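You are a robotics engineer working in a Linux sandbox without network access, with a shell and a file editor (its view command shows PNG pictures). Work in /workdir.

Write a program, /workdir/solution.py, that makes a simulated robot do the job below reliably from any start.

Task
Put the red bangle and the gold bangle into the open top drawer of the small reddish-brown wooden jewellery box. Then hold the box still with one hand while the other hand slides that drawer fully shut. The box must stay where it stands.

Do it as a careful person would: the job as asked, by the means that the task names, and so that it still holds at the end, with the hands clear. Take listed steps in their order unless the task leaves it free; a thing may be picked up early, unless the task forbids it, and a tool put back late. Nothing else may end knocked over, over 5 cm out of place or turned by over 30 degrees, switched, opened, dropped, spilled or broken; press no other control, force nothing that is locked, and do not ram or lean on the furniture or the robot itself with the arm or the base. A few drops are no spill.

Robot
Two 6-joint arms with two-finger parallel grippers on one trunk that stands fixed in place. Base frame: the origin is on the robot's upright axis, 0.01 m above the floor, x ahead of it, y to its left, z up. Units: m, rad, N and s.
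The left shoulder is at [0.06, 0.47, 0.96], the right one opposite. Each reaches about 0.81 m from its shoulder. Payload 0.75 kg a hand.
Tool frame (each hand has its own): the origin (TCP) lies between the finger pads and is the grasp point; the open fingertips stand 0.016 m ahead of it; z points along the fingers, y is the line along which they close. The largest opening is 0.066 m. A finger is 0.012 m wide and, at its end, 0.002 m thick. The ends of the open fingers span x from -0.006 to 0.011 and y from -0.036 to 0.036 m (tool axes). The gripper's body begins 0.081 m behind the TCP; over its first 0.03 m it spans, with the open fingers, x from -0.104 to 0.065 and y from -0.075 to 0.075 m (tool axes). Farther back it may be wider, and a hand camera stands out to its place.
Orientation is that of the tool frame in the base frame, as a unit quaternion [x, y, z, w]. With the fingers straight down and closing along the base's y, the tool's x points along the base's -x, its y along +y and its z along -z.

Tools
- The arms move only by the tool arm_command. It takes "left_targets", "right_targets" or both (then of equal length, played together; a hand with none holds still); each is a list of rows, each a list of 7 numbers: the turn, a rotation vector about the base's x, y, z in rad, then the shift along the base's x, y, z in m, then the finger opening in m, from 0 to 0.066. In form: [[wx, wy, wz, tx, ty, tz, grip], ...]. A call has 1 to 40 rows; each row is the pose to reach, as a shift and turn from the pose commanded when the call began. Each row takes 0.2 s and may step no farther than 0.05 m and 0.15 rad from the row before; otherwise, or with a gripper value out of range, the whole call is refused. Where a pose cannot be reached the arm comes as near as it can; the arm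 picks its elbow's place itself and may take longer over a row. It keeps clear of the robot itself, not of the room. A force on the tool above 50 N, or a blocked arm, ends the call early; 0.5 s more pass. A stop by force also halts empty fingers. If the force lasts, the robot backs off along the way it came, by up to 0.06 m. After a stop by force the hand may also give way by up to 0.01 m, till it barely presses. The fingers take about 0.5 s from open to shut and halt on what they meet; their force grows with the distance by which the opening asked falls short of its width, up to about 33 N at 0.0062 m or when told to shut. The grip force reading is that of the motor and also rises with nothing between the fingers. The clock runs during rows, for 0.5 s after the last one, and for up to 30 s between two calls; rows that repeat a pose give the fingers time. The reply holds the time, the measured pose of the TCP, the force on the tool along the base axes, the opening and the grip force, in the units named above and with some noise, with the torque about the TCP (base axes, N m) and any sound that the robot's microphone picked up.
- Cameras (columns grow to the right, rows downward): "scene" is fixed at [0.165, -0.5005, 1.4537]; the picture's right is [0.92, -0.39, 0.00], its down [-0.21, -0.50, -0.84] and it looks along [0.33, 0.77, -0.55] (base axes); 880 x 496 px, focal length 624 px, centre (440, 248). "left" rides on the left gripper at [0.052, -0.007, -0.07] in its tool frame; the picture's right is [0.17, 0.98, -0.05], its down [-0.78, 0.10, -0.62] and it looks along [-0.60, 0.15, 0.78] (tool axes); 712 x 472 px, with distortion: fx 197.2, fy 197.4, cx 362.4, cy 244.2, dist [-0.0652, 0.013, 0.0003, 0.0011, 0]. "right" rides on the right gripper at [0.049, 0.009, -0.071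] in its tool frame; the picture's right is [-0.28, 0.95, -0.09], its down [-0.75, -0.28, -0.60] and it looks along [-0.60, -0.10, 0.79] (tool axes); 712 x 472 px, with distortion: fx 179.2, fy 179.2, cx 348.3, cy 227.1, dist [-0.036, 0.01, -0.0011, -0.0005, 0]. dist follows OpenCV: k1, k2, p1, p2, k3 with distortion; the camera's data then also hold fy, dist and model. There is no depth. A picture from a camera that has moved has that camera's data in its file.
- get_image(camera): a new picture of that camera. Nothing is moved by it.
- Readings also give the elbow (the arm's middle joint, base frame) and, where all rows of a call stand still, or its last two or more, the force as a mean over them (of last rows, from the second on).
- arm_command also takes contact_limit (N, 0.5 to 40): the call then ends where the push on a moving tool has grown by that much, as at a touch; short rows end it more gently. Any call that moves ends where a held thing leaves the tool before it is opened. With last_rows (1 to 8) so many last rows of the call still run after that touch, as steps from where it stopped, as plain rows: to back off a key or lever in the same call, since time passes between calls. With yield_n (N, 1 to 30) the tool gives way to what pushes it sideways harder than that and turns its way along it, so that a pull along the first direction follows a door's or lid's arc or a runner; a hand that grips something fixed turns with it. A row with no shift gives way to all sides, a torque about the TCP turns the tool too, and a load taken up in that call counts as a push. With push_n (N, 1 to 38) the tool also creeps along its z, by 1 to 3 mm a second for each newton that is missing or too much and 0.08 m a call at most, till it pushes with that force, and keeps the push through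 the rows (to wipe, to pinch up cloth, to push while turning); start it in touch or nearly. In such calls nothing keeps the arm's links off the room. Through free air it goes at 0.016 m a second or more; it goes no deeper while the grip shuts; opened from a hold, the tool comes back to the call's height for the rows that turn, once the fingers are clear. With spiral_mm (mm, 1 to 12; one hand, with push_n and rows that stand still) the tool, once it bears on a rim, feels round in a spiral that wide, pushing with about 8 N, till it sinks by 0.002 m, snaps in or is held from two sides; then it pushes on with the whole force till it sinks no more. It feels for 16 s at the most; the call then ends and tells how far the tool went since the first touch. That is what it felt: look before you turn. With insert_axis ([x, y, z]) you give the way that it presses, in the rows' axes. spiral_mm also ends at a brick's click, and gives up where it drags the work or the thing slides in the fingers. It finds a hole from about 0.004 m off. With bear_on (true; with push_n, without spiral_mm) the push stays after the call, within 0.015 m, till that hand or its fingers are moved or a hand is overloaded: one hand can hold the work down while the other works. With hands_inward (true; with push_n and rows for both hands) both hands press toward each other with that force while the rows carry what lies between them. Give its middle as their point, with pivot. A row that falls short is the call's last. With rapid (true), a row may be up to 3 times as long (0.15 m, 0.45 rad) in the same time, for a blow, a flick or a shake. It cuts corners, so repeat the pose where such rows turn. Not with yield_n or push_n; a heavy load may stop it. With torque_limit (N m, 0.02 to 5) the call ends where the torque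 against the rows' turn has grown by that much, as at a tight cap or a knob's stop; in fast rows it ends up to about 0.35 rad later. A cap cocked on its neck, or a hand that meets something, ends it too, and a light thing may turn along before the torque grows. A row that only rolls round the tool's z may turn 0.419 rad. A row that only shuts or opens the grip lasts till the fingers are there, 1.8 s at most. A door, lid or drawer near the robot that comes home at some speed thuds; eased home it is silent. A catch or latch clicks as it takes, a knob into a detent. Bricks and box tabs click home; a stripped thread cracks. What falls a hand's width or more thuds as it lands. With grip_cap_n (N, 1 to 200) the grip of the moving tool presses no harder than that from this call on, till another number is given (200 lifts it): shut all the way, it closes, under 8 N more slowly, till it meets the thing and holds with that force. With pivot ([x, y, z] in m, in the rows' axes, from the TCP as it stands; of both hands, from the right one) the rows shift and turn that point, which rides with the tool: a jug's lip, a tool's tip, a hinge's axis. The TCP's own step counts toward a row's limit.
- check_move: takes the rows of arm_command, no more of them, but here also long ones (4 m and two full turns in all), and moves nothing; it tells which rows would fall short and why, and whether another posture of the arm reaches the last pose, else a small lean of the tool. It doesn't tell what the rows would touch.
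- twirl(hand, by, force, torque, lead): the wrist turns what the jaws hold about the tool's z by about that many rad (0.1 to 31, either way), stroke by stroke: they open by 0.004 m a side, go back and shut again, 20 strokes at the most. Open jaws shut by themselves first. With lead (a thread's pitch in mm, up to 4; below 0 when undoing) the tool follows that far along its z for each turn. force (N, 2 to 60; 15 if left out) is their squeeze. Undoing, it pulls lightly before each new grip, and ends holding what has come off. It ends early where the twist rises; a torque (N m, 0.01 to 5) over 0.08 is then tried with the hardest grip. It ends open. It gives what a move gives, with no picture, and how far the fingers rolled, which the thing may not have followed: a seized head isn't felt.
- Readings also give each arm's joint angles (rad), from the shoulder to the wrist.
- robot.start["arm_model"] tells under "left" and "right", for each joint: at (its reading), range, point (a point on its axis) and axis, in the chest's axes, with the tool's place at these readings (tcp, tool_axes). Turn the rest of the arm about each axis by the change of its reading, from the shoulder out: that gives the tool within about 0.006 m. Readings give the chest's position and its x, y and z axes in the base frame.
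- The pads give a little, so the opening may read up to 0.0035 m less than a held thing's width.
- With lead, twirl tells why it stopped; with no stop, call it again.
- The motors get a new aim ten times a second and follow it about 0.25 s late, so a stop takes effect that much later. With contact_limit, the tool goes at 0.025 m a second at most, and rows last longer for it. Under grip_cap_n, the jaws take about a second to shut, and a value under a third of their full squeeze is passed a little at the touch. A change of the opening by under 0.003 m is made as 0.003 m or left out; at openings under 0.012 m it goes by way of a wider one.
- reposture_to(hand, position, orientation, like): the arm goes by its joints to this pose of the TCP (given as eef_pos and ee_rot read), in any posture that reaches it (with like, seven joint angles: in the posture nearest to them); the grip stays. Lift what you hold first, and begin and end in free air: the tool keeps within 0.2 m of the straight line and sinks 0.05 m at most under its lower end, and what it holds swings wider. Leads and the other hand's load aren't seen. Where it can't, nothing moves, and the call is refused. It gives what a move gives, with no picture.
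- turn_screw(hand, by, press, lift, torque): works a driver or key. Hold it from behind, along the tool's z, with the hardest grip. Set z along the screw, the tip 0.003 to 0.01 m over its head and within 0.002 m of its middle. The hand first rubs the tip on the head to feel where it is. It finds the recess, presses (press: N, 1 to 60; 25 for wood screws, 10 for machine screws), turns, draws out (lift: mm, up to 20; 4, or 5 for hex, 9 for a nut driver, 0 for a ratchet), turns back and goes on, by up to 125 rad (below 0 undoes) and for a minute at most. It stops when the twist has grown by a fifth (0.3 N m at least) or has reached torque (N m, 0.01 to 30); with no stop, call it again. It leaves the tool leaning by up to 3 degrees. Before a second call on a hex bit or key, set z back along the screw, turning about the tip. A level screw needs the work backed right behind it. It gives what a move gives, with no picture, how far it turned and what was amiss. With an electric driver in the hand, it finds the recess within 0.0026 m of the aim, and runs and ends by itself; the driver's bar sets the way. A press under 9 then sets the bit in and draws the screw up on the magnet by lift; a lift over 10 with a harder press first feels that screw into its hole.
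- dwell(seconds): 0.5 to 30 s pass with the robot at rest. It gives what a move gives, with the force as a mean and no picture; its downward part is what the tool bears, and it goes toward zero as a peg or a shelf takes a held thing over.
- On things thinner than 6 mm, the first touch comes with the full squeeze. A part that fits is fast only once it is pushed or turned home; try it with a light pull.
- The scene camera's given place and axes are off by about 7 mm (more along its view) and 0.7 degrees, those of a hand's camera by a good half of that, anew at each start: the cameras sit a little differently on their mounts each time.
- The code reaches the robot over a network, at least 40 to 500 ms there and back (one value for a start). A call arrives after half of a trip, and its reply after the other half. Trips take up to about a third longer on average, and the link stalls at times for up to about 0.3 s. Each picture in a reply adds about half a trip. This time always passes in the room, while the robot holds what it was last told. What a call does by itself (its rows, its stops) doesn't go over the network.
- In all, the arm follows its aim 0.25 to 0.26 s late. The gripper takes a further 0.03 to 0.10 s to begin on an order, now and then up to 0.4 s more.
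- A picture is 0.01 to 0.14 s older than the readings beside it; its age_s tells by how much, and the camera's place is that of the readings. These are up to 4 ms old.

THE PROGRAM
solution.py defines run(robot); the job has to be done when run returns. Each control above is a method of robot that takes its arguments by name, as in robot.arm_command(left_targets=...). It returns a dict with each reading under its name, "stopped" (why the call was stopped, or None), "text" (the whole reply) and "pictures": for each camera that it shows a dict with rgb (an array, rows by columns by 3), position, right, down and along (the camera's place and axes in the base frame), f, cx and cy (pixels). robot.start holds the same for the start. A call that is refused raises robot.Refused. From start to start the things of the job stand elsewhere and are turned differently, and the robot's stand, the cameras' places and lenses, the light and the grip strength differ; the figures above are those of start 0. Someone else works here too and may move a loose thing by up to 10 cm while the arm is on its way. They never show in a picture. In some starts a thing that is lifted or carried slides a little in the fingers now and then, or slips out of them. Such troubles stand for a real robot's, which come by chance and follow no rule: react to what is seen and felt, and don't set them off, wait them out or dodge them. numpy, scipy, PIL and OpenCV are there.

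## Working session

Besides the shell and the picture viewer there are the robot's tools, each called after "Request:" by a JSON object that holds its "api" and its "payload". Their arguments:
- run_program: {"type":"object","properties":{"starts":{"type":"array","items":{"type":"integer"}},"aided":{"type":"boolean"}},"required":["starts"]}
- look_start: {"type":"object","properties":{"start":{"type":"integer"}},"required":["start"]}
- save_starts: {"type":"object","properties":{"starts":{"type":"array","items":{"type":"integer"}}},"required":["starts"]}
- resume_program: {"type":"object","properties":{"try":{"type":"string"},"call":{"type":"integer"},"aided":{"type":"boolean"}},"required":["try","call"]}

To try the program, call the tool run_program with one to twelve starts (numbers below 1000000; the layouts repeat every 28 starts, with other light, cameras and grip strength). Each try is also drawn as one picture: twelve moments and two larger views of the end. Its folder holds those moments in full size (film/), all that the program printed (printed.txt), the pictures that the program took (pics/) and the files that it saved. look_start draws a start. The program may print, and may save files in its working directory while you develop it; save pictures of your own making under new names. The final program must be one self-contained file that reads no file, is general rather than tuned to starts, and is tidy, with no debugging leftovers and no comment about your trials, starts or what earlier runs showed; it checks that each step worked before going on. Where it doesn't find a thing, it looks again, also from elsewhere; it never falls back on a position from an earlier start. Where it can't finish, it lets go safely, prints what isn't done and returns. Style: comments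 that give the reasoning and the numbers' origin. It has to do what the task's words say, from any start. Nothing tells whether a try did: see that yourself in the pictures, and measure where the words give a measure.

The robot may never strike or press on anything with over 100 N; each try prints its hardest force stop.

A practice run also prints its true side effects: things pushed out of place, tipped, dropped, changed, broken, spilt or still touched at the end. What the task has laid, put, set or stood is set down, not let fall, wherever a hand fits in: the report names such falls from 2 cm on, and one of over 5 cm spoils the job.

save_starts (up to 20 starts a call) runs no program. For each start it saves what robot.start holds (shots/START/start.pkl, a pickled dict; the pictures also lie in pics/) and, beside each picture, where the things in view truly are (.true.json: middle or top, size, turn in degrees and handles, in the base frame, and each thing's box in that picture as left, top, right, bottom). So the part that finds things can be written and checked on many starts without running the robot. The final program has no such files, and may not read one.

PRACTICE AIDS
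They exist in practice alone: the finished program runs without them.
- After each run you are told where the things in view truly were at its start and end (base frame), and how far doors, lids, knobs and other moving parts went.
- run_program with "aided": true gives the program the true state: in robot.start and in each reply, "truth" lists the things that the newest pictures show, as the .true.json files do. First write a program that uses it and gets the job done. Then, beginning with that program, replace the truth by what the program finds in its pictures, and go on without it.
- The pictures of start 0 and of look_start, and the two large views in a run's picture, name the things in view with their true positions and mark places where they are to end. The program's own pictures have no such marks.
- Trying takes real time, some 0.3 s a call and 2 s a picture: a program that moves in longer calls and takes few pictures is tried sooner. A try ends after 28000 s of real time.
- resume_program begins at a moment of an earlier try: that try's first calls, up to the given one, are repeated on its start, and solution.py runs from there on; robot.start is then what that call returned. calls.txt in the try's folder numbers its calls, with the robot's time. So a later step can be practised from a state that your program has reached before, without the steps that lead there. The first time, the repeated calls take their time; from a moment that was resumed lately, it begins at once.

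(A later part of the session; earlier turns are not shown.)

```bash
cd /workdir && cat parts/p3_vision.py parts/p4_rings.py
```

```text
# ---------------------------------------------------------------- pictures

class Camera:
    """A camera at its given place. An `error` is the turn about `pivot` and the shift (six
    numbers, along `frame`) by which it truly lies off that place."""

    def __init__(self, picture, pivot=None, frame=None):
        self.position = np.array(picture["position"], float)
        self.axes = np.array([picture["right"], picture["down"], picture["along"]], float).T
        self.focal = np.array([picture["f"], picture.get("fy", picture["f"])])
        self.centre = np.array([picture["cx"], picture["cy"]]) - 0.5
        self.dist = np.array(picture.get("dist", np.zeros(5)), float)
        self.size = np.array(np.shape(picture["rgb"])[1::-1])
        self.pivot = self.position if pivot is None else pivot
        self.frame = self.axes if frame is None else frame
        self.error = np.zeros(6)
        # The lens polynomial folds back far off the axis; beyond that nothing is in view.
        r2 = np.linspace(0, 3, 301) ** 2
        rising = 1 + r2 * (3 * self.dist[0] + r2 * (5 * self.dist[1] + 7 * r2 * self.dist[4]))
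        self.widest = r2[np.cumprod(rising > 0.1) > 0].max()

    def true_pose(self, error=None):
        error = self.error if error is None else error
        twist = turn(self.frame @ error[:3])
        eye = self.pivot + twist @ (self.position - self.pivot) + self.frame @ error[3:]
        return eye, twist @ self.axes

    @property
    def eye(self):
        return self.true_pose()[0]

    def lens(self, local):
        """Pixels of points given in the camera's axes, and whether they are in the picture."""
        flat = local[..., :2] / np.maximum(local[..., 2:], 1e-3)
        r2 = (flat ** 2).sum(-1)
        inside = (r2 < self.widest) & (local[..., 2] > 0.02)
        flat = flat * np.sqrt(np.minimum(1, self.widest / (r2 + 1e-12)))[..., None]
        x, y, r2 = flat[..., 0], flat[..., 1], np.minimum(r2, self.widest)
        k1, k2, p1, p2, k3 = self.dist
        radial = 1 + r2 * (k1 + r2 * (k2 + r2 * k3))
        bent = np.stack([x * radial + 2 * p1 * x * y + p2 * (r2 + 2 * x * x),
                         y * radial + p1 * (r2 + 2 * y * y) + 2 * p2 * x * y], -1)
        pixels = bent * self.focal + self.centre
        return pixels, inside & ((pixels > 2) & (pixels < self.size - 3)).all(-1)

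    def project(self, points, error=None):
        eye, axes = self.true_pose(error)
        return self.lens((points - eye) @ axes)


class View(Camera):
    """A picture with its camera. Colours are kept as log brightness, log red/green and
    log green/blue: shadows hardly change the last two, and a colour cast only shifts them."""

    def __init__(self, name, picture, pivot=None, frame=None):
        super().__init__(picture, pivot, frame)
        self.name = name
        smooth = cv2.GaussianBlur(np.asarray(picture["rgb"], np.float32), (0, 0), 0.7)
        red, green, blue = np.log(smooth + 8).transpose(2, 0, 1)  # 8 tames the grain in the dark
        self.colours = np.dstack([(red + green + blue) / 3, red - green, green - blue])
        self.robot_mask = np.zeros(red.shape, np.uint8)

    def mask_out(self, parts):
        """Marks the pixels that these convex parts of the robot cover."""
        for points in parts:
            local = (points - self.position) @ self.axes
            pixels = self.lens(local[local[:, 2] > 0.005])[0]
            if len(pixels) > 2:
                cv2.fillConvexPoly(self.robot_mask, cv2.convexHull(pixels.astype(np.int32)), 1)

    def unmasked(self, pixels):
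        column, row = np.moveaxis(np.clip(pixels.round().astype(int), 0, self.size - 1), -1, 0)
        return self.robot_mask[row, column] == 0

    def sample(self, pixels):
        """Colours at a two-dimensional array of pixels."""
        return cv2.remap(self.colours, pixels.astype(np.float32), None, cv2.INTER_LINEAR,
                         borderMode=cv2.BORDER_REPLICATE)


# A change of hue tells more than one of brightness, which any shadow makes.
CONTRAST = np.array([1.0, 2.5, 2.5], np.float32)


def hue_and_saturation(colours):
    """Hue in degrees: about -13 for the lining, 25 for the box and 53 for the dresser."""
    return (np.degrees(np.arctan2(colours[..., 2], colours[..., 1])),
            np.hypot(colours[..., 1], colours[..., 2]))


def likeness(colours):
    """How well colours suit OTHER, WOOD and LINING, with room for colour casts."""
    hue, saturation = hue_and_saturation(colours)
    tinted = ramp(saturation, 0.1, 0.3)
    return np.stack([np.ones_like(hue), tinted * ramp(hue, -12, 8) * ramp(hue, 55, 36),
                     tinted * ramp(hue, -55, -35) * ramp(hue, 22, 2)], -1)


class Profiles:
    """The colours along short lines across an expected outline, and the steps in them."""

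    def __init__(self, view, pixels, normals, pitch, reach):
        self.normals, self.pitch, self.reach = normals, pitch, reach
        self.offsets = np.arange(-reach, reach + 1)
        across = (normals * pitch[:, None])[:, None]
        along = across[..., ::-1] * (1, -1)
        lines = pixels[:, None] + self.offsets[:, None] * across
        self.colours = np.mean([view.sample(lines + s * along) for s in (-2, -1, 0, 1, 2)], 0)
        self.usable = view.unmasked(lines) & ((lines > 1) & (lines < view.size - 2)).all(-1)
        slope = ndimage.gaussian_filter1d(self.colours, 1.0, 1, order=1, mode="nearest")
        slope = norm(slope * CONTRAST)
        before, after = np.roll(slope, 1, 1), np.roll(slope, -1, 1)
        peak = (slope >= before) & (slope > after) & self.usable
        self.steps = peak * slope ** 2 / (slope ** 2 + 0.06 ** 2)  # wood grain stays under 0.06
        bend = np.minimum(before + after - 2 * slope, -1e-6)
        self.places = self.offsets + peak * 0.5 * (before - after) / bend

    def beside(self, offset):
        """The colours this many steps farther along each line."""
        return self.colours[:, np.clip(self.offsets + self.reach + offset, 0, 2 * self.reach)]

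    def jacobian(self, outline, state):
        """How far each point of outline(state) moves along its line, per unit of the state."""
        here = outline(state)
        moves = [outline(state + 1e-5 * way) - here for way in np.eye(len(state))]
        return (np.array(moves) * self.normals).sum(-1).T / (1e-5 * self.pitch[:, None])


def align(profiles, strength, jacobian, prior_offset, prior_cov, starts):
    """The change of state that lays an outline on the picture's edges.

    Neighbouring edges make false minima, so many starts drawn from the prior are pulled toward
    nearby edges with a shrinking capture range, and the one with the best support wins.
    Returns the change, its information matrix and each point's support (0 to 1).
    """
    # Neighbouring points share the model's errors, so each counts only as one with an error of
    # three steps would.
    point_weight = 1 / 3.0 ** 2
    prior = np.linalg.inv(prior_cov)
    draws = np.random.default_rng(0).standard_normal((starts, len(prior)))
    states = prior_offset + draws @ np.linalg.cholesky(prior_cov).T
    states[0] = 0
    rows = np.arange(len(jacobian))
    outer = jacobian[:, :, None] * jacobian[:, None]
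    for width in (6.0, 4.0, 2.5, 1.5) if starts > 1 else (2.0, 1.5):
        kernel = np.exp(-0.5 * (np.subtract.outer(profiles.offsets, profiles.offsets) / width) ** 2)
        kernel[:, [0, -1]] = 0
        near = strength @ kernel
        target = (strength * profiles.places) @ kernel / (near + 1e-9)
        for _ in range(4):
            at = np.clip((states @ jacobian.T).round().astype(int) + profiles.reach,
                         0, 2 * profiles.reach)
            support = np.minimum(near[rows, at], 1)
            weight = point_weight * support / (support + 0.3)
            information = np.tensordot(weight, outer, 1)
            pull = (weight * target[rows, at]) @ jacobian + prior @ prior_offset
            states = np.linalg.solve(information + prior, pull[..., None])[..., 0]
    off = states - prior_offset
    best = np.argmax(support.sum(1) - 0.5 * np.einsum("si,ij,sj->s", off, prior, off))
    return states[best], information[best], support[best]


# ---------------------------------------------------------------- finding the box

def visible_edges(view, box, error):
    """The box's edge points in sight: indices, pixels, normals, pixels per metre, and the
    materials on their two sides."""
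    eye = view.true_pose(error)[0]
    points = box.world(EDGE_POINTS + np.outer(EDGE_SLIDES, box.pull))
    pixels, inside = view.project(points, error)
    index = np.flatnonzero(inside & view.unmasked(pixels) & ~box.hides(eye, points))
    points, pixels, ways = points[index], pixels[index], EDGE_WAYS[index] @ box.axes.T
    aside = 0.0015 * unit(np.cross(ways, points - eye))
    along = unit(view.project(points + 0.001 * ways, error)[0] - pixels)
    across = view.project(points + aside, error)[0] - pixels
    across -= along * (across * along).sum(-1, keepdims=True)
    sides = [box.first_hit(eye, points + side * aside)[1] for side in (-1, 1)]
    return index, pixels, unit(across), norm(across) / 0.0015, sides


def fit_box(view, prior, prior_cov):
    """Fits twelve numbers, the box's pose and the camera's error, to one picture.

    Returns them, their information matrix, the share of the outline that lies on fitting
    edges, and the number of outline points in sight.
    """
    state = prior.copy()
    for starts, reach in ((150, 45), (20, 15), (1, 8)):
        index, pixels, normals, zoom, sides = visible_edges(view, Box(state), state[6:])
        outline_points = sides[0] != sides[1]
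        if outline_points.sum() < 12:
            return prior, np.zeros((12, 12)), 0.0, 0
        profiles = Profiles(view, pixels, normals, np.clip(0.0006 * zoom, 1, 3), reach)
        rows = np.arange(len(index))
        one, two = likeness(profiles.beside(-3)), likeness(profiles.beside(3))
        suits = one[rows, :, sides[0]] * two[rows, :, sides[1]]
        # Where the materials differ, the same colour on both sides speaks against a step.
        for side, colour in ((sides[0], two), (sides[1], one)):
            suits *= 1 - 0.6 * colour[rows, :, side] * (outline_points & (side != OTHER))[:, None]
        # Creases within one material are rounded and shiny, so they count less.
        strength = profiles.steps * (0.25 + 0.75 * suits) * np.where(outline_points, 1, 0.25)[:, None]

        def outline(numbers):
            box = Box(numbers)
            points = box.world(EDGE_POINTS[index] + np.outer(EDGE_SLIDES[index], box.pull))
            return view.project(points, numbers[6:])[0]

        change, information, support = align(profiles, strength, profiles.jacobian(outline, state),
                                             prior - state, prior_cov, starts)
        state = state + change
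    return state, information, support[outline_points].mean(), outline_points.sum()


def box_guesses(view, count=10):
    """Rough poses of the box, from anywhere in the arms' reach: a top of its wood's colour,
    redder than what lies around it, with the lining's colour before one long side."""
    blurred = cv2.GaussianBlur(view.colours, (0, 0), 2)
    like = likeness(blurred)
    edges = np.hypot(*[norm(cv2.Sobel(blurred, -1, *order) * CONTRAST) for order in ((1, 0), (0, 1))])
    edges = cv2.GaussianBlur(ramp(edges / 8, 0.02, 0.1), (0, 0), 2)
    top = combinations((-0.08, -0.03, 0.03, 0.08), (-0.055, 0, 0.055), [HEIGHT]).T
    tray = combinations((-0.06, -0.02, 0.02, 0.06), (-0.135, -0.1), [TRAY_Z[1]]).T
    rim = EDGE_POINTS[:, 2] >= FRONT_Z[1]
    rim = (EDGE_POINTS - np.outer(EDGE_SLIDES, (0, FULL_TRAVEL, 0)))[rim][::4]
    x, y, yaw, scale = combinations(np.arange(0.3, 0.85, 0.0125), np.arange(-0.6, 0.6, 0.0125),
                                    [0], (0.96, 1.04, 1.12))
    poses = np.stack([x, y, DRESSER_HEIGHT * scale - 0.01, yaw, scale, x * 0 + FULL_TRAVEL], 1)

    def mean_of(image, points):
        points = poses[:, None, :3] + poses[:, 4, None, None] * (points @ about("z", -poses[:, 3]))
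        pixels, inside = view.project(points)
        column, row = np.moveaxis(np.clip(pixels.round().astype(int), 0, view.size - 1), -1, 0)
        return np.where(inside & view.unmasked(pixels), image[row, column], 0.25).mean(1)

    plain_wood = like[..., WOOD] * (1 - edges)
    poses = poses[np.argsort(-mean_of(plain_wood, 0.05 * circle(8) + HEIGHT * UP))[:1500]]
    yaws = np.radians(np.arange(-180, 180, 10))
    poses = np.repeat(poses, len(yaws), 0)
    poses[:, 3] = np.resize(yaws, len(poses))
    score = mean_of(plain_wood, top) + mean_of(like[..., LINING], tray) + 1.5 * mean_of(edges, rim)
    guesses = []
    for _ in range(count):
        best = poses[score.argmax()]
        guesses.append(best)
        score[(norm(poses[:, :2] - best[:2]) < 0.04) & (np.cos(poses[:, 3] - best[3]) > 0.95)] = -1
    return guesses


# ---------------------------------------------------------------- finding bangles

def ring_evidence(view, box, centres, axes, count=32):
    """For each supposed bangle: how clearly a tube runs there (0 to 1), and how much redder
    than its background the tube is.

    A tube differs from what lies on both sides of it in the same way, which no plain edge does.
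    """
    eye, spokes = view.eye, circle(count)
    points = placed(centres, axes, RING_RADIUS * box.scale * spokes)
    tangents = np.cross(UP, spokes) @ np.swapaxes(axes, -1, -2)
    pixels, seen = view.project(points)
    aside = TUBE_RADIUS * box.scale * unit(np.cross(tangents, points - eye))
    aside = view.project(points + aside)[0] - pixels
    seen &= view.unmasked(pixels)
    suspect = box.may_hide(eye, centres, 1.5 * RING_RADIUS)
    seen[suspect] &= ~box.hides(eye, points[suspect].reshape(-1, 3)).reshape(-1, count)
    beyond = aside * 1.35 + unit(aside) * 1.2
    one, two = view.sample(pixels - beyond), view.sample(pixels + beyond)
    tube = [view.sample(pixels + share * aside) for share in (-0.55, 0, 0.55)]
    ridge = np.maximum([((c - one) * (c - two)) @ CONTRAST ** 2 for c in tube], 0)
    ridge = (ridge / (ridge + 0.25 ** 2)).mean(0) * seen  # wood grain stays well under 0.25
    # A short visible arc proves little, so a quarter circle of doubt is always counted in.
    score = 1.25 * ridge.sum(1) / (seen.sum(1) + count / 4)
    redness = (tube[1] - (one + two) / 2) @ (0, 1, -1)
    return score, (redness * ridge).sum(1) / (ridge.sum(1) + 1e-6)


def refine_ring(view, box, ring, pivot, shift, tilt, draws=300):
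    """The best bangle near this one, by drawing poses ever closer round the best so far.
    `shift` and `tilt` are the spreads of its place and of its turn about `pivot`."""
    random = np.random.default_rng(0)
    prior = np.r_[np.broadcast_to(tilt, 3), np.broadcast_to(shift, 3)]
    mean, root = np.zeros(6), np.eye(6)
    for _ in range(6):
        trials = np.vstack([mean, mean + random.standard_normal((draws, 6)) @ root.T])
        twist = turn(trials[:, :3] * prior[:3])
        centres = pivot + twist @ (ring.centre - pivot) + trials[:, 3:] * prior[3:]
        score, redness = ring_evidence(view, box, centres, twist @ ring.axes)
        order = np.argsort(0.004 * (trials ** 2).sum(1) - score)[:20]
        mean = trials[order[0]]
        root = np.linalg.cholesky(0.7 * np.cov(trials[order].T) + 1e-4 * np.eye(6))
    best = order[0]
    return Ring(centres[best], twist[best] @ ring.axes), score[best], redness[best]


def rings_among(view, box, centres, tilt):
    """The bangles that lie at any of these places, the clearest first, each with its score
    and redness."""
    pixels, inside = view.project(centres)
    centres = centres[inside]
    if len(centres) == 0:
        return []
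    rough = np.concatenate([ring_evidence(view, box, part, np.eye(3), 10)[0]
                            for part in np.array_split(centres, 1 + len(centres) // 5000)])
    centres = centres[np.argsort(-rough)[:600]]
    score = ring_evidence(view, box, centres, np.eye(3))[0]
    found = []
    while len(found) < 4 and score.max() > 0.15:
        centre = centres[score.argmax()]
        score[norm(centres - centre) < 0.015] = 0
        spread = (0.002, 0.002, 0.001 + tilt * RING_RADIUS)
        found.append(refine_ring(view, box, Ring(centre), centre, spread, tilt))
    return sorted(found, key=lambda each: -each[1])
```

```bash
cd /workdir && cat dev/common.py dev/mont.py dev/tab.py dev/kin0.py dev/t_ring.py dev/t_scene.py
```

```text
import sys,glob,pickle,json,time,os
sys.path.insert(0,'/workdir/dev')
src=''.join(open(f).read() for f in sorted(glob.glob('/workdir/parts/p*.py')))
open('/workdir/dev/sol.py','w').write(src)
import sol
from sol import *
from mont import mont
from tab import truth
np.set_printoptions(linewidth=200,suppress=True,precision=3)
def truebox(things):
    if isinstance(things,dict): things=[things['jewelry chest'],things['jewelry chest top drawer']]
    b=[t for t in things if t['name']=='jewelry chest'][0]; d=[t for t in things if t['name']=='jewelry chest top drawer'][0]
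    k=sum(b['size'])/(.197+.146+.191); h=np.array(d['handles'][0])-b['centre']
    return np.array([*b['centre'][:2],b['foot_top_z'][0],(np.radians(b['yaw'])+np.arctan2(h[0],-h[1]))/2,k,d['now']/k])
def rpose(r,h): return np.array(r[h+'_eef_pos']),Rotation.from_quat(r[h+'_ee_rot']).as_matrix()
def overlay(view,rgb,box,err,z=1,crop=None):
    im=cv2.resize(np.ascontiguousarray(rgb[...,::-1]),None,fx=z,fy=z,interpolation=cv2.INTER_CUBIC)
    cs,_=cv2.findContours(cv2.resize(view.robot_mask,None,fx=z,fy=z),cv2.RETR_LIST,cv2.CHAIN_APPROX_NONE); cv2.drawContours(im,cs,-1,(255,128,0),1)
    idx,px,n,zoom,sides=visible_edges(view,box,err)
    for p,a,b in zip(px,*sides):
        cv2.circle(im,tuple((((p+.5)*z-.5)*8).round().astype(int).tolist()),10,(0,255,0) if a!=b else (0,255,255),-1,cv2.LINE_AA,3)
    if crop:
        c=((view.project(box.world([0,-.04,.11]),err)[0])*z).astype(int); im=cv2.getRectSubPix(im,(crop,crop),(float(c[0]),float(c[1])))
    return im
def handviews(path):
    log=pickle.load(open(path,'rb')); last=log[0][1]; tb=truebox(last['truth'])
    for t,r in log:
        if 'time' in r: last=r
        for h,p in r.get('pictures',{}).items():
            if h!='scene':
                P,R=rpose(last,h); v=View(h,p,P,R)
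                v.mask_out([P+o@R.T for o in hand_outline(last[h+'_opening'],(.05,0,-.07))[:5]]); v.robot_mask=cv2.dilate(v.robot_mask,np.ones((15,15),np.uint8))
                v.rgb=p['rgb']; v.reading=last
                yield v,tb
import sys, cv2, numpy as np
def mont(ims, cols, out, scale=1.0, labels=None):
    ims=[cv2.imread(i) if isinstance(i,str) else i for i in ims]
    ims=[cv2.resize(i,None,fx=scale,fy=scale,interpolation=cv2.INTER_AREA if scale<1 else cv2.INTER_CUBIC) for i in ims]
    h=max(i.shape[0] for i in ims); w=max(i.shape[1] for i in ims)
    rows=(len(ims)+cols-1)//cols
    M=np.zeros((rows*h,cols*w,3),np.uint8)
    for k,i in enumerate(ims):
        i=i.copy()
        if labels: cv2.putText(i,str(labels[k]),(5,20),0,0.6,(0,255,255),2)
        M[k//cols*h:k//cols*h+i.shape[0],k%cols*w:k%cols*w+i.shape[1]]=i
    cv2.imwrite(out,M)
import json,pickle,glob,sys,numpy as np
def truth(s):
    T={}
    for c in ('scene','left','right'):
        for t in json.load(open(f'/workdir/shots/{s}/pics/000_{c}.true.json'))['things']:
            n=t['name']
            if n=='bangle':
                T.setdefault('bangles',{})[tuple(t['centre'])]=t
            else: T[n]=t
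    return T
if __name__=='__main__':
  names=set()
  for s in sorted(int(p.split('/')[1]) for p in glob.glob('shots/*')):
    T=truth(s); d=pickle.load(open(f'shots/{s}/start.pkl','rb'))
    names|=set(T)
    b=T['jewelry chest']; c=np.array(b['centre']); y=np.radians(b['yaw'])
    R=np.array([[np.cos(y),-np.sin(y),0],[np.sin(y),np.cos(y),0],[0,0,1]])
    loc=lambda p:np.round(R.T@(np.array(p)-c),3)[:2].tolist()
    td=T['jewelry chest top drawer']
    print(s,b['centre'],b['size'],b['yaw'],b['foot_top_z'],'open',td['now'],td['shut_open'][1],'H',loc(td['handles'][0]),round(b['foot_top_z'][1]-td['handles'][0][2],3))
    print('    bang',[(k,loc(k),v['size'][0],v['size'][2]) for k,v in T['bangles'].items()],'clock',loc(T['alarm clock']['centre']) if 'alarm clock' in T else None)
    print('    L',d['left_eef_pos'],d['left_ee_rot'],'R',d['right_eef_pos'],d['right_ee_rot'],'chest',d['chest position'], 'sh',d['arm_model']['left']['point'][1], 'cam',d['pictures']['scene']['position'],d['pictures']['scene']['f'])
  print(names)
from lib0 import *
UP=np.hypot(.3,.05955); OFF=np.arctan2(.05955,.3); FO=.3; HA=.1998
SG={'left':np.array([-1,1,1,-1,1,-1]),'right':np.ones(6)}
def fk(h,q):
    R1=rz(q[0]); e=SH[h]+R1@ry(q[1]+OFF)@[0,0,UP]; R3=R1@ry(q[1]+q[2]); w=e+R3[:,2]*FO
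    R4=R3@rz(q[3]); R=R4@ry(q[4])@rz(q[5]); p=w+R[:,2]*HA
    ax=[np.array([0,0,1.]),R1[:,1],R1[:,1],R3[:,2],R4[:,1],R[:,2]]; pt=[SH[h],SH[h],e,w,w,w]
    J=np.array([np.r_[np.cross(a,p-o),a] for a,o in zip(ax,pt)]).T
    return p,R,J
def ik(h,p,R,q):
    q=q.copy()
    for i in range(30):
        p1,R1,J=fk(h,q); q+=np.clip(np.linalg.solve(J.T@J+1e-7*np.eye(6),J.T@np.r_[p-p1,logm(R@R1.T)]),-.1,.1)
    return q
def qof(r,h): return np.array(r[h+'_joint angles'])[[0,1,3,4,5,6]]*SG[h]
def pose(r,h): return np.array(r[h+'_eef_pos']),Rot.from_quat(r[h+'_ee_rot']).as_matrix()
from common import *
for s in range(int(sys.argv[1]),int(sys.argv[2])):
    d=pickle.load(open(f'shots/{s}/start.pkl','rb')); T=truth(s); tb=truebox(T); b=Box(tb); line=str(s)
    bs=np.array(sorted(T['bangles'],key=lambda q:-q[1]))
    for c in ('scene','left','right'):
        if c=='scene': v=View(c,d['pictures'][c]); sg=.008
        else:
            P,R=rpose(d,c); v=View(c,d['pictures'][c],P,R); v.mask_out([P+o@R.T for o in hand_outline(.066,(.05,0,-.07))[:5]]); sg=.05
        st,inf,sh,n=fit_box(v,np.r_[tb,np.zeros(6)],np.diag(np.r_[[1e-4]*6,[sg]*3,[.005]*3]**2))
        if n<60 or sh<.5: continue
        v.error=st[6:]; t0=time.time()
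        cs=combinations(np.arange(.2,.85,.003),np.arange(-.45,.45,.003)+tb[1],[tb[2]+.004]).T
        line+=' | '+c[0]
        for r,sc,red in rings_among(v,b,cs,.01):
            e=norm(bs-r.centre); line+=' %s %.2f/%.2f'%('RG'[e.argmin()]+'%.0f'%(e.min()*1e3) if e.min()<.012 else 'x',sc,red)
    print(line,'%.1fs'%(time.time()-t0))
from common import *
ims=[]
for s in map(int,sys.argv[1:]):
    d=pickle.load(open(f'shots/{s}/start.pkl','rb')); tb=truebox(truth(s)); t0=time.time()
    v=View('scene',d['pictures']['scene']); res=[]
    for g in box_guesses(v):
        cov=np.diag(np.r_[.02,.02,.008,.1,.04,.004,[.007]*3,.004,.004,.008]**2); cov[2,2]+=(.774*.04)**2; cov[2,4]=cov[4,2]=.774*.04**2
        st,inf,sh,n=fit_box(v,np.r_[g,np.zeros(6)],cov); res.append((sh*n**.5,sh,n,st))
    i=int(np.argmax([r[0] for r in res])); _,sh,n,st=res[i]; e=st[:6]-tb
    print(s,i,'%.2f'%sh,n,(e*[1e3,1e3,1e3,57.3,100,1e3]).round(1),' '.join('%.2f'%r[1] for r in res),'%.1fs'%(time.time()-t0))
    ims.append(overlay(v,d['pictures']['scene']['rgb'],Box(st),st[6:],2.5,620))
mont(ims[:6],3,'dev/m1.png',1,sys.argv[1:])
```

```bash
cd /workdir && cat solution.py; cat dev/lib0.py | head -40; python dev/tab.py | awk 'NR%3!=0' | head -56 | cut -c1-220; nproc; free -g
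```

```text
import numpy as np, cv2, pickle, time
from scipy.spatial.transform import Rotation as Rot
def rv(v): return Rot.from_rotvec(v).as_matrix()
def rz(a): return rv([0,0,a])
def ry(a): return rv([0,a,0])
def rx(a): return rv([a,0,0])
def logm(R): return Rot.from_matrix(R).as_rotvec()
SH={'left':np.array([.06,.47,.96]),'right':np.array([.06,-.47,.96])}
class B:
    def __init__(s,robot):
        s.r=robot; s.last=robot.start; s.grip={'left':.066,'right':.066}; s.log=[('start',robot.start)]
    def pose(s,h): return np.array(s.last[h+'_eef_pos']),Rot.from_quat(s.last[h+'_ee_rot']).as_matrix()
    def call(s,h,rows,tag='',**k):
        s.last=s.r.arm_command(**{h+'_targets':[[float(x) for x in r] for r in rows]},**k); s.log.append((tag,s.last)); return s.last
    def move(s,h,p,R,g=None,step=.03,tag='',hold=0,**k):
        p0,R0=s.pose(h); d=np.array(p)-p0; w=logm(R@R0.T)
        if g is not None: s.grip[h]=g
        n=int(max(1,np.ceil(np.linalg.norm(d)/step),np.ceil(np.linalg.norm(w)/.12)))
        rows=[list(w*i/n)+list(d*i/n)+[s.grip[h]] for i in range(1,n+1)]
        r=s.call(h,rows+[rows[-1]]*hold,tag,**k)
        p1,R1=s.pose(h)
        print(tag,h,'t %.1f'%r['time'],'err mm',np.round((p1-p)*1e3,1),'deg',np.round(np.degrees(logm(R1@R.T)),1),'F',r[h+'_wrist_force'],'open',r[h+'_opening'],r[h+'_finger_force'],'stop',r['stopped'],list(r.get('pictures',{})))
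        return r
    def pic(s,c,tag=''):
        r=s.r.get_image(camera=c); s.log.append((tag,r)); return r
    def save(s): pickle.dump(s.log,open('log.pkl','wb'))
def tool(az,tilt,roll=0): return rz(az)@ry(np.pi-tilt)@rz(roll)
def boxframe(truth):
    b=[t for t in truth if t['name']=='jewelry chest'][0]
    c=np.array(b['centre']); c[2]=b['foot_top_z'][0]; R=rz(np.radians(b['yaw'])); k=b['size'][0]/.197
    return (lambda p:c+R@(np.array(p)*k)),np.radians(b['yaw']),k
def azim(h,p): d=p-SH[h]; return np.arctan2(d[1],d[0])
UP=np.hypot(.3,.05955); OFF=np.arctan2(.05955,.3); FO=.3; HA=.1998
SG={'left':np.array([-1,1,1,-1,1,-1]),'right':np.ones(6)}
def fk(h,q):
    R1=rz(q[0]); e=SH[h]+R1@ry(q[1]+OFF)@[0,0,UP]; R3=R1@ry(q[1]+q[2]); w=e+R3[:,2]*FO
    R4=R3@rz(q[3]); R=R4@ry(q[4])@rz(q[5]); p=w+R[:,2]*HA
    ax=[np.array([0,0,1.]),R1[:,1],R1[:,1],R3[:,2],R4[:,1],R[:,2]]; pt=[SH[h],SH[h],e,w,w,w]
    J=np.array([np.r_[np.cross(a,p-o),a] for a,o in zip(ax,pt)]).T
    return p,R,J
def ik(h,p,R,q):
    q=q.copy()
    for i in range(30):
        p1,R1,J=fk(h,q); q+=np.clip(np.linalg.solve(J.T@J+1e-7*np.eye(6),J.T@np.r_[p-p1,logm(R@R1.T)]),-.1,.1)
    return q
def qof(r,h): return np.array(r[h+'_joint angles'])[[0,1,3,4,5,6]]*SG[h]
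def pose(r,h): return np.array(r[h+'_eef_pos']),Rot.from_quat(r[h+'_ee_rot']).as_matrix()
def run(robot):
    np.set_printoptions(linewidth=200,suppress=True,precision=1)
    b=B(robot); tr=robot.start['truth']
    W,yaw,k=boxframe(tr)
    b.move('left',SH['left']+[.24,0,.2],tool(0,0),tag='home')
    h='right'
    p=W([.22,-.15,.25]); R=tool(azim(h,p),.4)
    b.move(h,p,R,g=.03)
    r=robot.reposture_to(hand=h,position=p.tolist(),orientation=Rot.from_matrix(R).as_quat().tolist(),like=b.last[h+'_joint angles']); b.last=r
    cmd=[p,R]; data=[]
    def rep(tag,pr=True):
        r=b.last; q=ik(h,*pose(r,h),qof(r,h)); qc=ik(h,*cmd,q)
        data.append((tag,qc,q,cmd[0],pose(r,h)[0],r[h+'_wrist_force']))
        if pr: print(tag,'t',r['time'],'z %.1f'%((pose(r,h)[0][2]-W([0,0,0])[2])*1e3),'c-m',(cmd[0]-pose(r,h)[0])*1e3,'dq',(qc-q)*1e3,'F',r[h+'_wrist_force'],r['stopped'] or '')
    def go(p,R,tag,n=1,pr=True,**kw):
        d=p-cmd[0]; w=logm(R@cmd[1].T)
        b.call(h,[list(w*i/n)+list(d*i/n)+[b.grip[h]] for i in range(1,n+1)],tag,**kw); cmd[:]=p,R; rep(tag,pr)
    rep('repost'); b.last=robot.dwell(seconds=3); rep('dwell')
    q0=ik(h,p,R,qof(r,h)); print(q0*1000)
    for j in range(6):
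        for a in (1,2,3,4,5,4,3,2,1,0,-1,-2,-3,-2,-1,0,1,2,0):
            q=q0.copy(); q[j]+=a*.015; go(*fk(h,q)[:2],'j%d'%j,pr=False)
    go(p-[0,0,.1],R,'down',5)
    for i in range(3): b.last=robot.dwell(seconds=1); rep('dwell')
    go(p,R,'up',5)
    for i in range(3): b.last=robot.dwell(seconds=1); rep('dwell')
    g=W([.27,-.07,.06]); R=tool(azim(h,g),.3)
    go(g+[0,0,.15],R,'over',6); go(g,R,'down',6)
    for i in range(1,20):
        go(g-[0,0,.005*i],R,'step')
        if i in (5,10,12,15,19): b.pic(h)
    for i in range(18,4,-1): go(g-[0,0,.005*i],R,'back')
    go(g,R,'up',2)
    go(g-[0,0,.1],R,'contact',10,contact_limit=4); print(b.last['text'][:400])
    go(cmd[0]+[0,0,.002],R,'push',10,push_n=10,bear_on=True,insert_axis=[0,0,-1]); print(b.last['text'][:400]); print(b.last['text'][-300:])
    b.last=robot.dwell(seconds=1); rep('dwell')
    go(cmd[0]+[0,0,.1],R,'up',4)
    pickle.dump(data,open('data.pkl','wb'))
    b.save()
import numpy as np, cv2, pickle, time
from scipy.spatial.transform import Rotation as Rot
def rv(v): return Rot.from_rotvec(v).as_matrix()
def rz(a): return rv([0,0,a])
def ry(a): return rv([0,a,0])
def rx(a): return rv([a,0,0])
def logm(R): return Rot.from_matrix(R).as_rotvec()
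SH={'left':np.array([.06,.47,.96]),'right':np.array([.06,-.47,.96])}
class B:
    def __init__(s,robot):
        s.r=robot; s.last=robot.start; s.grip={'left':.066,'right':.066}; s.log=[('start',robot.start)]
    def pose(s,h): return np.array(s.last[h+'_eef_pos']),Rot.from_quat(s.last[h+'_ee_rot']).as_matrix()
    def call(s,h,rows,tag='',**k):
        s.last=s.r.arm_command(**{h+'_targets':[[float(x) for x in r] for r in rows]},**k); s.log.append((tag,s.last)); return s.last
    def move(s,h,p,R,g=None,step=.03,tag='',hold=0,**k):
        p0,R0=s.pose(h); d=np.array(p)-p0; w=logm(R@R0.T)
        if g is not None: s.grip[h]=g
        n=int(max(1,np.ceil(np.linalg.norm(d)/step),np.ceil(np.linalg.norm(w)/.12)))
        rows=[list(w*i/n)+list(d*i/n)+[s.grip[h]] for i in range(1,n+1)]
        r=s.call(h,rows+[rows[-1]]*hold,tag,**k)
        p1,R1=s.pose(h)
        print(tag,h,'t %.1f'%r['time'],'err mm',np.round((p1-p)*1e3,1),'deg',np.round(np.degrees(logm(R1@R.T)),1),'F',r[h+'_wrist_force'],'open',r[h+'_opening'],r[h+'_finger_force'],'stop',r['stopped'],list(r.get('pictures',{})))
        return r
    def pic(s,c,tag=''):
        r=s.r.get_image(camera=c); s.log.append((tag,r)); return r
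    def save(s): pickle.dump(s.log,open('log.pkl','wb'))
def tool(az,tilt,roll=0): return rz(az)@ry(np.pi-tilt)@rz(roll)
def boxframe(truth):
    b=[t for t in truth if t['name']=='jewelry chest'][0]
    c=np.array(b['centre']); c[2]=b['foot_top_z'][0]; R=rz(np.radians(b['yaw'])); k=b['size'][0]/.197
    return (lambda p:c+R@(np.array(p)*k)),np.radians(b['yaw']),k
def azim(h,p): d=p-SH[h]; return np.arctan2(d[1],d[0])
0 [0.572, 0.179, 0.851] [0.197, 0.146, 0.191] -33.0 [0.756, 0.947] open 0.0977 0.098 H [0.0, -0.18] 0.031
    bang [((0.465, 0.284, 0.759), [-0.147, 0.03], 0.067, 0.008), ((0.591, -0.025, 0.759), [0.127, -0.161], 0.067, 0.008)] clock [-0.095, 0.14]
1 [0.631, 0.14, 0.947] [0.217, 0.161, 0.211] -32.0 [0.842, 1.053] open 0.099 0.108 H [-0.0, -0.189] 0.034
    bang [((0.439, 0.154, 0.846), [-0.17, -0.09], 0.074, 0.008), ((0.696, -0.169, 0.846), [0.219, -0.228], 0.074, 0.008)] clock [-0.18, 0.148]
2 [0.568, 0.065, 0.851] [0.194, 0.144, 0.189] -32.0 [0.757, 0.945] open 0.0964 0.096 H [-0.002, -0.177] 0.03
    bang [((0.423, 0.039, 0.76), [-0.109, -0.099], 0.066, 0.008), ((0.618, -0.145, 0.76), [0.154, -0.152], 0.066, 0.008)] clock None
3 [0.588, 0.044, 0.845] [0.195, 0.145, 0.189] -45.0 [0.75, 0.939] open 0.0945 0.097 H [-0.001, -0.174] 0.03
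    bang [((0.365, 0.13, 0.754), [-0.218, -0.097], 0.066, 0.008), ((0.529, -0.086, 0.754), [0.05, -0.134], 0.066, 0.008)] clock [-0.166, 0.122]
4 [0.626, 0.025, 0.935] [0.214, 0.159, 0.208] -86.0 [0.831, 1.039] open 0.104 0.106 H [-0.001, -0.192] 0.034
    bang [((0.553, 0.245, 0.835), [-0.225, -0.057], 0.073, 0.008), ((0.513, -0.188, 0.835), [0.205, -0.128], 0.073, 0.008)] clock None
5 [0.617, -0.003, 0.928] [0.211, 0.157, 0.205] -43.0 [0.825, 1.03] open 0.1046 0.105 H [-0.002, -0.192] 0.033
    bang [((0.325, 0.112, 0.829), [-0.292, -0.115], 0.072, 0.008), ((0.606, -0.238, 0.829), [0.152, -0.179], 0.072, 0.008)] clock None
6 [0.533, -0.038, 0.871] [0.201, 0.149, 0.195] -38.0 [0.774, 0.969] open 0.0974 0.1 H [-0.0, -0.18] 0.032
    bang [((0.285, 0.143, 0.778), [-0.307, -0.01], 0.068, 0.008), ((0.629, -0.207, 0.778), [0.18, -0.074], 0.068, 0.008)] clock None
7 [0.544, 0.037, 0.838] [0.193, 0.143, 0.187] 1.0 [0.745, 0.932] open 0.0916 0.096 H [0.0, -0.171] 0.03
    bang [((0.354, 0.121, 0.748), [-0.189, 0.087], 0.066, 0.007), ((0.592, -0.198, 0.748), [0.044, -0.236], 0.066, 0.007)] clock [-0.004, 0.15]
8 [0.62, 0.083, 0.871] [0.2, 0.148, 0.194] -46.0 [0.774, 0.967] open 0.0969 0.099 H [0.0, -0.18] 0.031
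    bang [((0.369, 0.156, 0.777), [-0.227, -0.13], 0.068, 0.008), ((0.667, -0.157, 0.777), [0.205, -0.133], 0.068, 0.008)] clock None
9 [0.583, 0.093, 0.871] [0.2, 0.148, 0.194] -41.0 [0.774, 0.968] open 0.0971 0.099 H [0.001, -0.179] 0.031
    bang [((0.33, 0.165, 0.778), [-0.238, -0.112], 0.068, 0.008), ((0.596, -0.127, 0.778), [0.154, -0.158], 0.068, 0.008)] clock None
10 [0.53, -0.002, 0.869] [0.198, 0.147, 0.192] -43.0 [0.773, 0.965] open 0.0983 0.098 H [0.001, -0.18] 0.031
    bang [((0.351, 0.156, 0.777), [-0.239, -0.007], 0.067, 0.008), ((0.622, -0.2, 0.777), [0.202, -0.082], 0.067, 0.008)] clock None
11 [0.466, -0.301, 0.864] [0.196, 0.146, 0.191] -83.0 [0.769, 0.959] open 0.0973 0.097 H [-0.001, -0.178] 0.03
    bang [((0.391, -0.092, 0.773), [-0.217, -0.049], 0.067, 0.008), ((0.446, -0.532, 0.773), [0.227, -0.048], 0.067, 0.008)] clock None
12 [0.537, 0.042, 0.959] [0.218, 0.162, 0.211] -43.0 [0.854, 1.065] open 0.1057 0.108 H [0.002, -0.195] 0.034
    bang [((0.355, 0.182, 0.858), [-0.229, -0.022], 0.074, 0.008), ((0.651, -0.154, 0.858), [0.217, -0.066], 0.074, 0.008)] clock [-0.136, 0.27]
13 [0.605, 0.023, 0.822] [0.19, 0.141, 0.184] -38.0 [0.73, 0.914] open 0.0941 0.094 H [-0.001, -0.172] 0.03
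    bang [((0.371, 0.093, 0.733), [-0.227, -0.089], 0.064, 0.007), ((0.559, -0.128, 0.733), [0.057, -0.147], 0.064, 0.007)] clock None
14 [0.63, 0.123, 0.825] [0.19, 0.141, 0.184] -21.0 [0.733, 0.917] open 0.0941 0.094 H [-0.0, -0.173] 0.03
    bang [((0.476, 0.267, 0.736), [-0.195, 0.079], 0.064, 0.007), ((0.581, -0.048, 0.736), [0.016, -0.177], 0.064, 0.007)] clock [-0.138, 0.184]
15 [0.608, 0.028, 0.865] [0.199, 0.147, 0.193] -49.0 [0.769, 0.961] open 0.0985 0.098 H [0.002, -0.181] 0.031
    bang [((0.429, 0.033, 0.772), [-0.121, -0.132], 0.067, 0.008), ((0.593, -0.178, 0.772), [0.146, -0.146], 0.067, 0.008)] clock None
16 [0.617, -0.098, 0.935] [0.216, 0.16, 0.209] -98.0 [0.831, 1.04] open 0.107 0.107 H [0.0, -0.196] 0.034
    bang [((0.526, 0.144, 0.835), [-0.227, -0.124], 0.073, 0.008), ((0.491, -0.264, 0.835), [0.182, -0.102], 0.073, 0.008)] clock None
17 [0.53, -0.039, 0.968] [0.22, 0.163, 0.214] -123.0 [0.861, 1.075] open 0.1068 0.109 H [-0.002, -0.198] 0.035
    bang [((0.566, 0.197, 0.865), [-0.218, -0.098], 0.075, 0.009), ((0.504, -0.276, 0.865), [0.213, 0.107], 0.075, 0.009)] clock None
18 [0.619, -0.135, 0.945] [0.214, 0.159, 0.208] -100.0 [0.841, 1.049] open 0.104 0.106 H [0.0, -0.192] 0.034
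    bang [((0.548, 0.145, 0.845), [-0.263, -0.119], 0.073, 0.008), ((0.446, -0.24, 0.845), [0.133, -0.152], 0.073, 0.008)] clock None
19 [0.522, -0.299, 0.837] [0.191, 0.142, 0.186] -93.0 [0.744, 0.93] open 0.093 0.095 H [0.0, -0.172] 0.03
    bang [((0.472, -0.149, 0.748), [-0.147, -0.058], 0.065, 0.007), ((0.448, -0.478, 0.748), [0.183, -0.065], 0.065, 0.007)] clock None
20 [0.592, 0.095, 0.978] [0.222, 0.165, 0.215] -52.0 [0.871, 1.086] open 0.1014 0.11 H [0.001, -0.192] 0.035
    bang [((0.303, 0.193, 0.875), [-0.255, -0.167], 0.075, 0.009), ((0.519, -0.121, 0.875), [0.125, -0.191], 0.075, 0.009)] clock [-0.141, 0.158]
21 [0.551, -0.278, 0.966] [0.221, 0.164, 0.215] -87.0 [0.859, 1.073] open 0.1096 0.11 H [0.002, -0.2] 0.034
    bang [((0.522, -0.076, 0.863), [-0.203, -0.018], 0.075, 0.009), ((0.393, -0.435, 0.863), [0.149, -0.166], 0.075, 0.009)] clock None
22 [0.643, 0.097, 0.964] [0.222, 0.165, 0.216] -42.0 [0.856, 1.072] open 0.1103 0.11 H [0.001, -0.203] 0.035
    bang [((0.439, 0.085, 0.861), [-0.144, -0.145], 0.076, 0.009), ((0.667, -0.193, 0.861), [0.212, -0.199], 0.076, 0.009)] clock None
23 [0.605, 0.09, 0.975] [0.222, 0.165, 0.216] -46.0 [0.867, 1.083] open 0.1103 0.11 H [0.001, -0.202] 0.035
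    bang [((0.369, 0.046, 0.872), [-0.132, -0.2], 0.076, 0.009), ((0.534, -0.103, 0.872), [0.09, -0.185], 0.076, 0.009)] clock [-0.219, 0.142]
24 [0.566, 0.036, 0.939] [0.213, 0.158, 0.207] -17.0 [0.836, 1.043] open 0.1056 0.106 H [0.001, -0.193] 0.034
    bang [((0.309, 0.172, 0.84), [-0.286, 0.055], 0.072, 0.008), ((0.648, -0.204, 0.84), [0.149, -0.206], 0.072, 0.008)] clock [-0.061, 0.233]
25 [0.536, 0.041, 0.941] [0.214, 0.159, 0.207] -36.0 [0.837, 1.045] open 0.106 0.106 H [0.001, -0.193] 0.034
    bang [((0.407, 0.148, 0.841), [-0.167, 0.011], 0.073, 0.008), ((0.7, -0.217, 0.841), [0.284, -0.112], 0.073, 0.008)] clock None
26 [0.555, 0.033, 0.848] [0.192, 0.143, 0.187] -42.0 [0.755, 0.942] open 0.0934 0.095 H [-0.001, -0.173] 0.031
    bang [((0.414, 0.205, 0.759), [-0.22, 0.033], 0.065, 0.007), ((0.544, -0.154, 0.759), [0.117, -0.146], 0.065, 0.007)] clock [-0.192, 0.156]
27 [0.579, 0.022, 0.953] [0.218, 0.162, 0.212] -66.0 [0.847, 1.059] open 0.1082 0.108 H [0.001, -0.197] 0.034
    bang [((0.426, 0.212, 0.851), [-0.236, -0.062], 0.074, 0.008), ((0.647, -0.201, 0.851), [0.231, -0.029], 0.074, 0.008)] clock None
2
               total        used        free      shared  buff/cache   available
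Mem:               3           0           3           0           0           3
Swap:              0           0           0
```

View /workdir/start0/pics/000_scene.png

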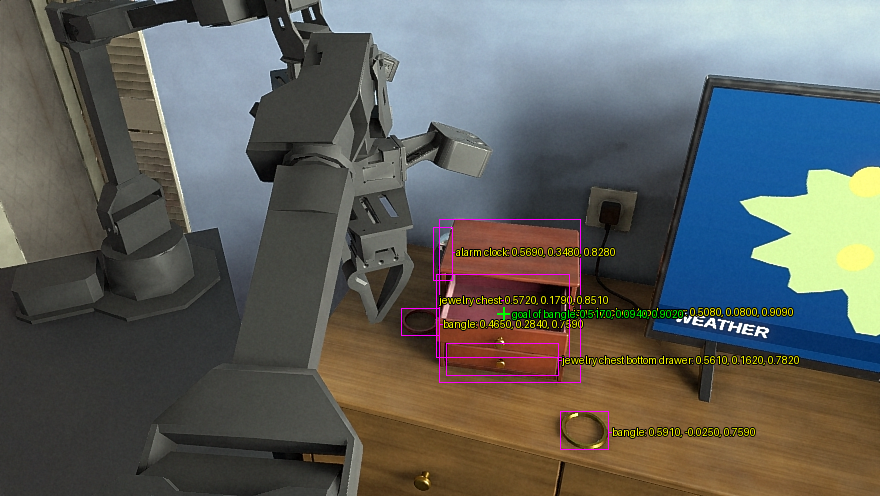

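```bash
cd /workdir && python -c "
import pickle
d=pickle.load(open('shots/0/start.pkl','rb'))
print(d['arm_model']); print([k for k in d])
import json
t=json.load(open('shots/0/pics/000_scene.true.json'))
for x in t['things']: print(x)
"; ls runs/005_start3 runs/005_start3/*/ | head -50
```

```text
{'left': {'at': [0.85731, 0.01518, 0.0, 1.3467, 0.0007, 1.79141, 0.85661], 'range': [[-3.05433, 3.05433], [-1.81514, 1.22173], [0.0, 0.0], [0.03491, 3.10669], [-3.05433, 3.05433], [-1.8326, 2.19911], [-3.05433, 3.05433]], 'point': [[0.06, 0.47, -0.0481], [0.06, 0.47, 0.0], [0.06, 0.47, 0.0], [0.102, 0.4215, 0.2991], [0.23, 0.2736, 0.3405], [0.294, 0.1996, 0.3613], [0.2932, 0.2005, 0.2565]], 'axis': [[0.0, 0.0, -1.0], [0.7561, 0.6545, 0.0], [0.0, 0.0, 0.0], [0.7561, 0.6545, 0.0], [-0.6402, 0.7396, -0.2074], [0.7562, 0.6544, -0.0006], [0.0082, -0.0085, 0.9999]], 'slides': [False, False, False, False, False, False, False], 'tcp': [0.2925, 0.2013, 0.1615], 'tool_axes': [[-1.0, 0.0, 0.0074], [0.0001, 1.0, 0.0085], [-0.0074, 0.0085, -0.9999]]}, 'right': {'at': [1.07146, 0.52534, 0.0, 0.59655, 0.00087, 2.0347, 1.07006], 'range': [[-3.05433, 3.05433], [-1.81514, 1.22173], [0.0, 0.0], [0.03491, 3.10669], [-3.05433, 3.05433], [-1.8326, 2.19911], [-3.05433, 3.05433]], 'point': [[0.06, -0.47, -0.048], [0.06, -0.47, 0.0], [0.06, -0.47, 0.0], [0.1567, -0.2927, 0.2297], [0.243, -0.1345, 0.3165], [0.2862, -0.0554, 0.3599], [0.2853, -0.0568, 0.2552]], 'axis': [[0.0, 0.0, 1.0], [-0.8779, 0.4789, 0.0], [0.0, 0.0, 0.0], [-0.8779, 0.4789, 0.0], [0.4314, 0.7909, 0.434], [-0.878, 0.4786, 0.0008], [-0.0079, -0.0128, -0.9999]], 'slides': [False, False, False, False, False, False, False], 'tcp': [0.2847, -0.058, 0.1602], 'tool_axes': [[-1.0, -0.001, 0.0071], [-0.001, 0.9999, -0.0128], [-0.0071, -0.0128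, -0.9999]]}}
['stopped', 'text', 'time', 'left_eef_pos', 'left_ee_rot', 'left_wrist_force', 'left_torque', 'left_opening', 'left_finger_force', 'left_joint angles', 'left_elbow', 'right_eef_pos', 'right_ee_rot', 'right_wrist_force', 'right_torque', 'right_opening', 'right_finger_force', 'right_joint angles', 'right_elbow', 'chest position', 'chest axes', 'pictures', 'arm_model']
{'name': 'bangle', 'centre': [0.465, 0.284, 0.759], 'size': [0.067, 0.067, 0.008], 'yaw': 166.0, 'tilt': 0, 'foot_top_z': [0.756, 0.763], 'box': [401, 308, 439, 335]}
{'name': 'jewels drawer4', 'top': [0.517, 0.094, 0.902], 'size': [0.157, 0.12], 'yaw': -33.0}
{'name': 'bangle', 'centre': [0.591, -0.025, 0.759], 'size': [0.067, 0.067, 0.008], 'yaw': 76.0, 'tilt': 0, 'foot_top_z': [0.756, 0.763], 'box': [560, 411, 608, 449]}
{'name': 'jewelry chest', 'centre': [0.572, 0.179, 0.851], 'size': [0.197, 0.146, 0.191], 'yaw': -33.0, 'tilt': 0, 'foot_top_z': [0.756, 0.947], 'box': [439, 219, 580, 382]}
{'name': 'jewelry chest top drawer', 'centre': [0.508, 0.08, 0.909], 'handles': [[0.474, 0.028, 0.916]], 'moves': 'slides', 'axis': [-0.54, -0.84, 0.0], 'now': 0.0977, 'shut_open': [0.0, 0.098], 'box': [436, 274, 569, 357]}
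{'name': 'jewelry chest third drawer', 'centre': [0.561, 0.162, 0.867], 'handles': [[0.528, 0.11, 0.873]], 'moves': 'slides', 'axis': [-0.54, -0.84, 0.0], 'now': 0.0, 'shut_open': [0.0, 0.098]}
{'name': 'jewelry chest second drawer', 'centre': [0.561, 0.162, 0.824], 'handles': [[0.528, 0.11, 0.831]], 'moves': 'slides', 'axis': [-0.54, -0.84, 0.0], 'now': 0.0, 'shut_open': [0.0, 0.098]}
{'name': 'jewelry chest bottom drawer', 'centre': [0.561, 0.162, 0.782], 'handles': [[0.528, 0.11, 0.788]], 'moves': 'slides', 'axis': [-0.54, -0.84, 0.0], 'now': 0.0, 'shut_open': [0.0, 0.098], 'box': [446, 343, 558, 375]}
{'name': 'alarm clock', 'centre': [0.569, 0.348, 0.828], 'size': [0.094, 0.053, 0.147], 'yaw': -10.0, 'tilt': 4, 'foot_top_z': [0.753, 0.903], 'box': [433, 227, 452, 280]}
runs/005_start3:
calls.txt
data.pkl
film
film.png
log.pkl
pics
printed.txt
solution.py

runs/005_start3/film/:
00_0s.png
01_16s.png
02_27s.png
03_43s.png
04_54s.png
05_69s.png
06_80s.png
07_96s.png
08_108s.png
09_128s.png
10_142s.png
11_165s.png

runs/005_start3/pics/:
000_left.json
000_left.png
000_right.json
000_right.png
000_scene.json
000_scene.png
157_right.json
157_right.png
164_right.json
164_right.png
167_right.json
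167_right.png
171_right.json
171_right.png
177_right.json
177_right.png
```

```bash
cd /workdir && df -h . | tail -1; python -c "
import pickle,numpy as np,scipy
print(scipy.__version__,np.__version__)
np.set_printoptions(linewidth=200,suppress=True,precision=0)
for s in (3,15):
    D=pickle.load(open(f'runs/005_start{s}/data.pkl','rb'))
    for j in range(6):
        print(s,j,np.array([(d[1]-d[2])[j]*1e3 for d in D if d[0]=='j%d'%j]))
    for d in D:
        if d[0] in('repost','down','up','over','contact','push'): print(d[0],d[2]*1e3,(d[1]-d[2])*1e3,d[5])
"; head -5 runs/005_start3/calls.txt | cut -c1-200
```

```text
/dev/vda        252G  1.7G   80G   3% /
1.16.1 2.3.5
3 0 [ 4.  4.  4.  4.  4. -1. -3. -5. -5. -4. -5. -3. -5.  4.  3.  3.  4.  3. -2.]
3 1 [-10.  -7.  -4.  -3.  -2. -15. -32. -49. -52. -68. -59. -65. -57. -36. -24.  -9.   4.  -5. -35.]
3 2 [ -2. -15.  -1.  -7.   5.  -7.  -1. -11. -11.  -2. -13. -18.   0.  -7.   8. -14.   0.  -1.   3.]
3 3 [ 7.  9.  4.  4.  6. -1. -2. -5.  1. -7.  2. -6. -7.  1.  2.  3.  5.  5. -2.]
3 4 [  9.   9.   5.  10.   4.  -8.  -8. -10. -10. -13. -16. -13.  -5.   5.   4.  12.   4.   3. -20.]
3 5 [ 0.  5.  6.  2.  0. -7. -3. -1.  1. -4. -1. -1. -8.  1.  8.  9.  8.  5. -3.]
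repost [ 414.  822.  567.   -1. 1373.   -3.] [ 3. -9. -5.  1. -6.  3.] [-27.4, -12.9, -8.5]
down [ 415.  823.  921.   -0. 1024.   -2.] [  2. -24.   2.   0.  -4.   2.] [11.1, 5.0, 2.7]
up [ 416.  843.  594.    1. 1355.   -3.] [ -0. -30. -32.  -1.  12.   3.] [-6.9, -2.4, -8.2]
over [ 413.  972.  283.   -1. 1510.    1.] [-21.   0.   0.   1.   0.  -2.] [-14.9, -6.7, -1.9]
down [414. 919. 891.  -4. 957.   5.] [ -20.  600. -600.   23.  600.  130.] [2.8, 0.5, 5.4]
up [414. 966. 905.  -1. 948.  -4.] [ -22.  600. -800.   31.  600.  -75.] [1.1, 0.6, -8.9]
contact [413. 967. 904.  -3. 952.  -3.] [ -20.  800. -800.   65.  800.  103.] [-13.8, -6.3, 0.1]
push [ 413. 1013.  911.   -5.  881.   -3.] [ -21.  800. -800.    7.  800.   43.] [4.4, 0.9, 4.5]
up [ 414.  942.  861.   -1. 1050.   -5.] [ -23.  600. -600.    1.  600.    5.] [-0.1, -0.7, -8.7]
15 0 [ 6.  4.  5.  5.  1. -2. -6. -5. -3. -5. -5. -6. -3.  2.  1. -1.  1. -0. -8.]
15 1 [-13. -21.  -7. -15. -21. -35. -52. -72. -65. -82. -56. -46. -58. -42. -22. -10.  -7.  -1. -32.]
15 2 [  2.  -8.  -9. -10. -13. -10.  13.  -6.   9.  -4. -21.  -6. -30.  -6.  -5.  -4.  -7.  -4.  -5.]
15 3 [ -0.   6.  -0.   6.   6.  -2.  -3.  -6.  -4.  -5.  -4. -10.  -9.   2.   2.   4.  -0.   1.  -6.]
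15 4 [ 14. -15.   7.  13.  -6. -14. -16.  -6.  -6. -14. -10. -12. -18.   6.  20.  15.  16.   9.  -2.]
15 5 [11.  4.  5.  5.  5. -4. -2. -0. -9. -1. -2. -1. -6.  4.  4.  1.  3.  2. -6.]
repost [ 376.  808.  514.    2. 1442.    2.] [ 3. -9. -9. -2. -5. -2.] [-31.2, -12.5, -11.4]
down [ 379.  796.  938.    0. 1068.    1.] [  0. -48.  -3.  -0. -10.  -1.] [30.7, 12.2, -0.2]
up [ 380.  797.  572.   -1. 1408.    3.] [ -0.   2. -67.   1.  29.  -3.] [-20.2, -8.6, -8.9]
over [ 380.  916.  321.   -1. 1530.    3.] [ -30.  200. -200.    8.  200.   94.] [-17.5, -6.8, -4.2]
down [376. 845. 941.  -0. 975.  -3.] [ -26.  800. -800.    0.  800.    3.] [5.5, 3.0, 6.0]
up [376. 887. 971.  -1. 957.  -1.] [ -26.  600. -693.    1.  600.    1.] [-2.9, -0.7, -9.2]
contact [376. 887. 970.  -0. 949.  -1.] [ -27.  800. -800.    0.  800.    1.] [12.5, 5.0, 0.2]
push [ 377.  923. 1002.   -1.  870.    1.] [ -13.  800. -800.  -33.  800.    6.] [1.2, 0.9, 5.1]
up [ 375.  883.  892.    0. 1075.   -3.] [ -17.  600. -600.   58.  600.  192.] [-2.6, -0.5, -8.8]
1 2.8 s arm_command
2 5.8 s arm_command
3 6.7 s reposture_to
4 10.3 s dwell
5 11.2 s arm_command
```

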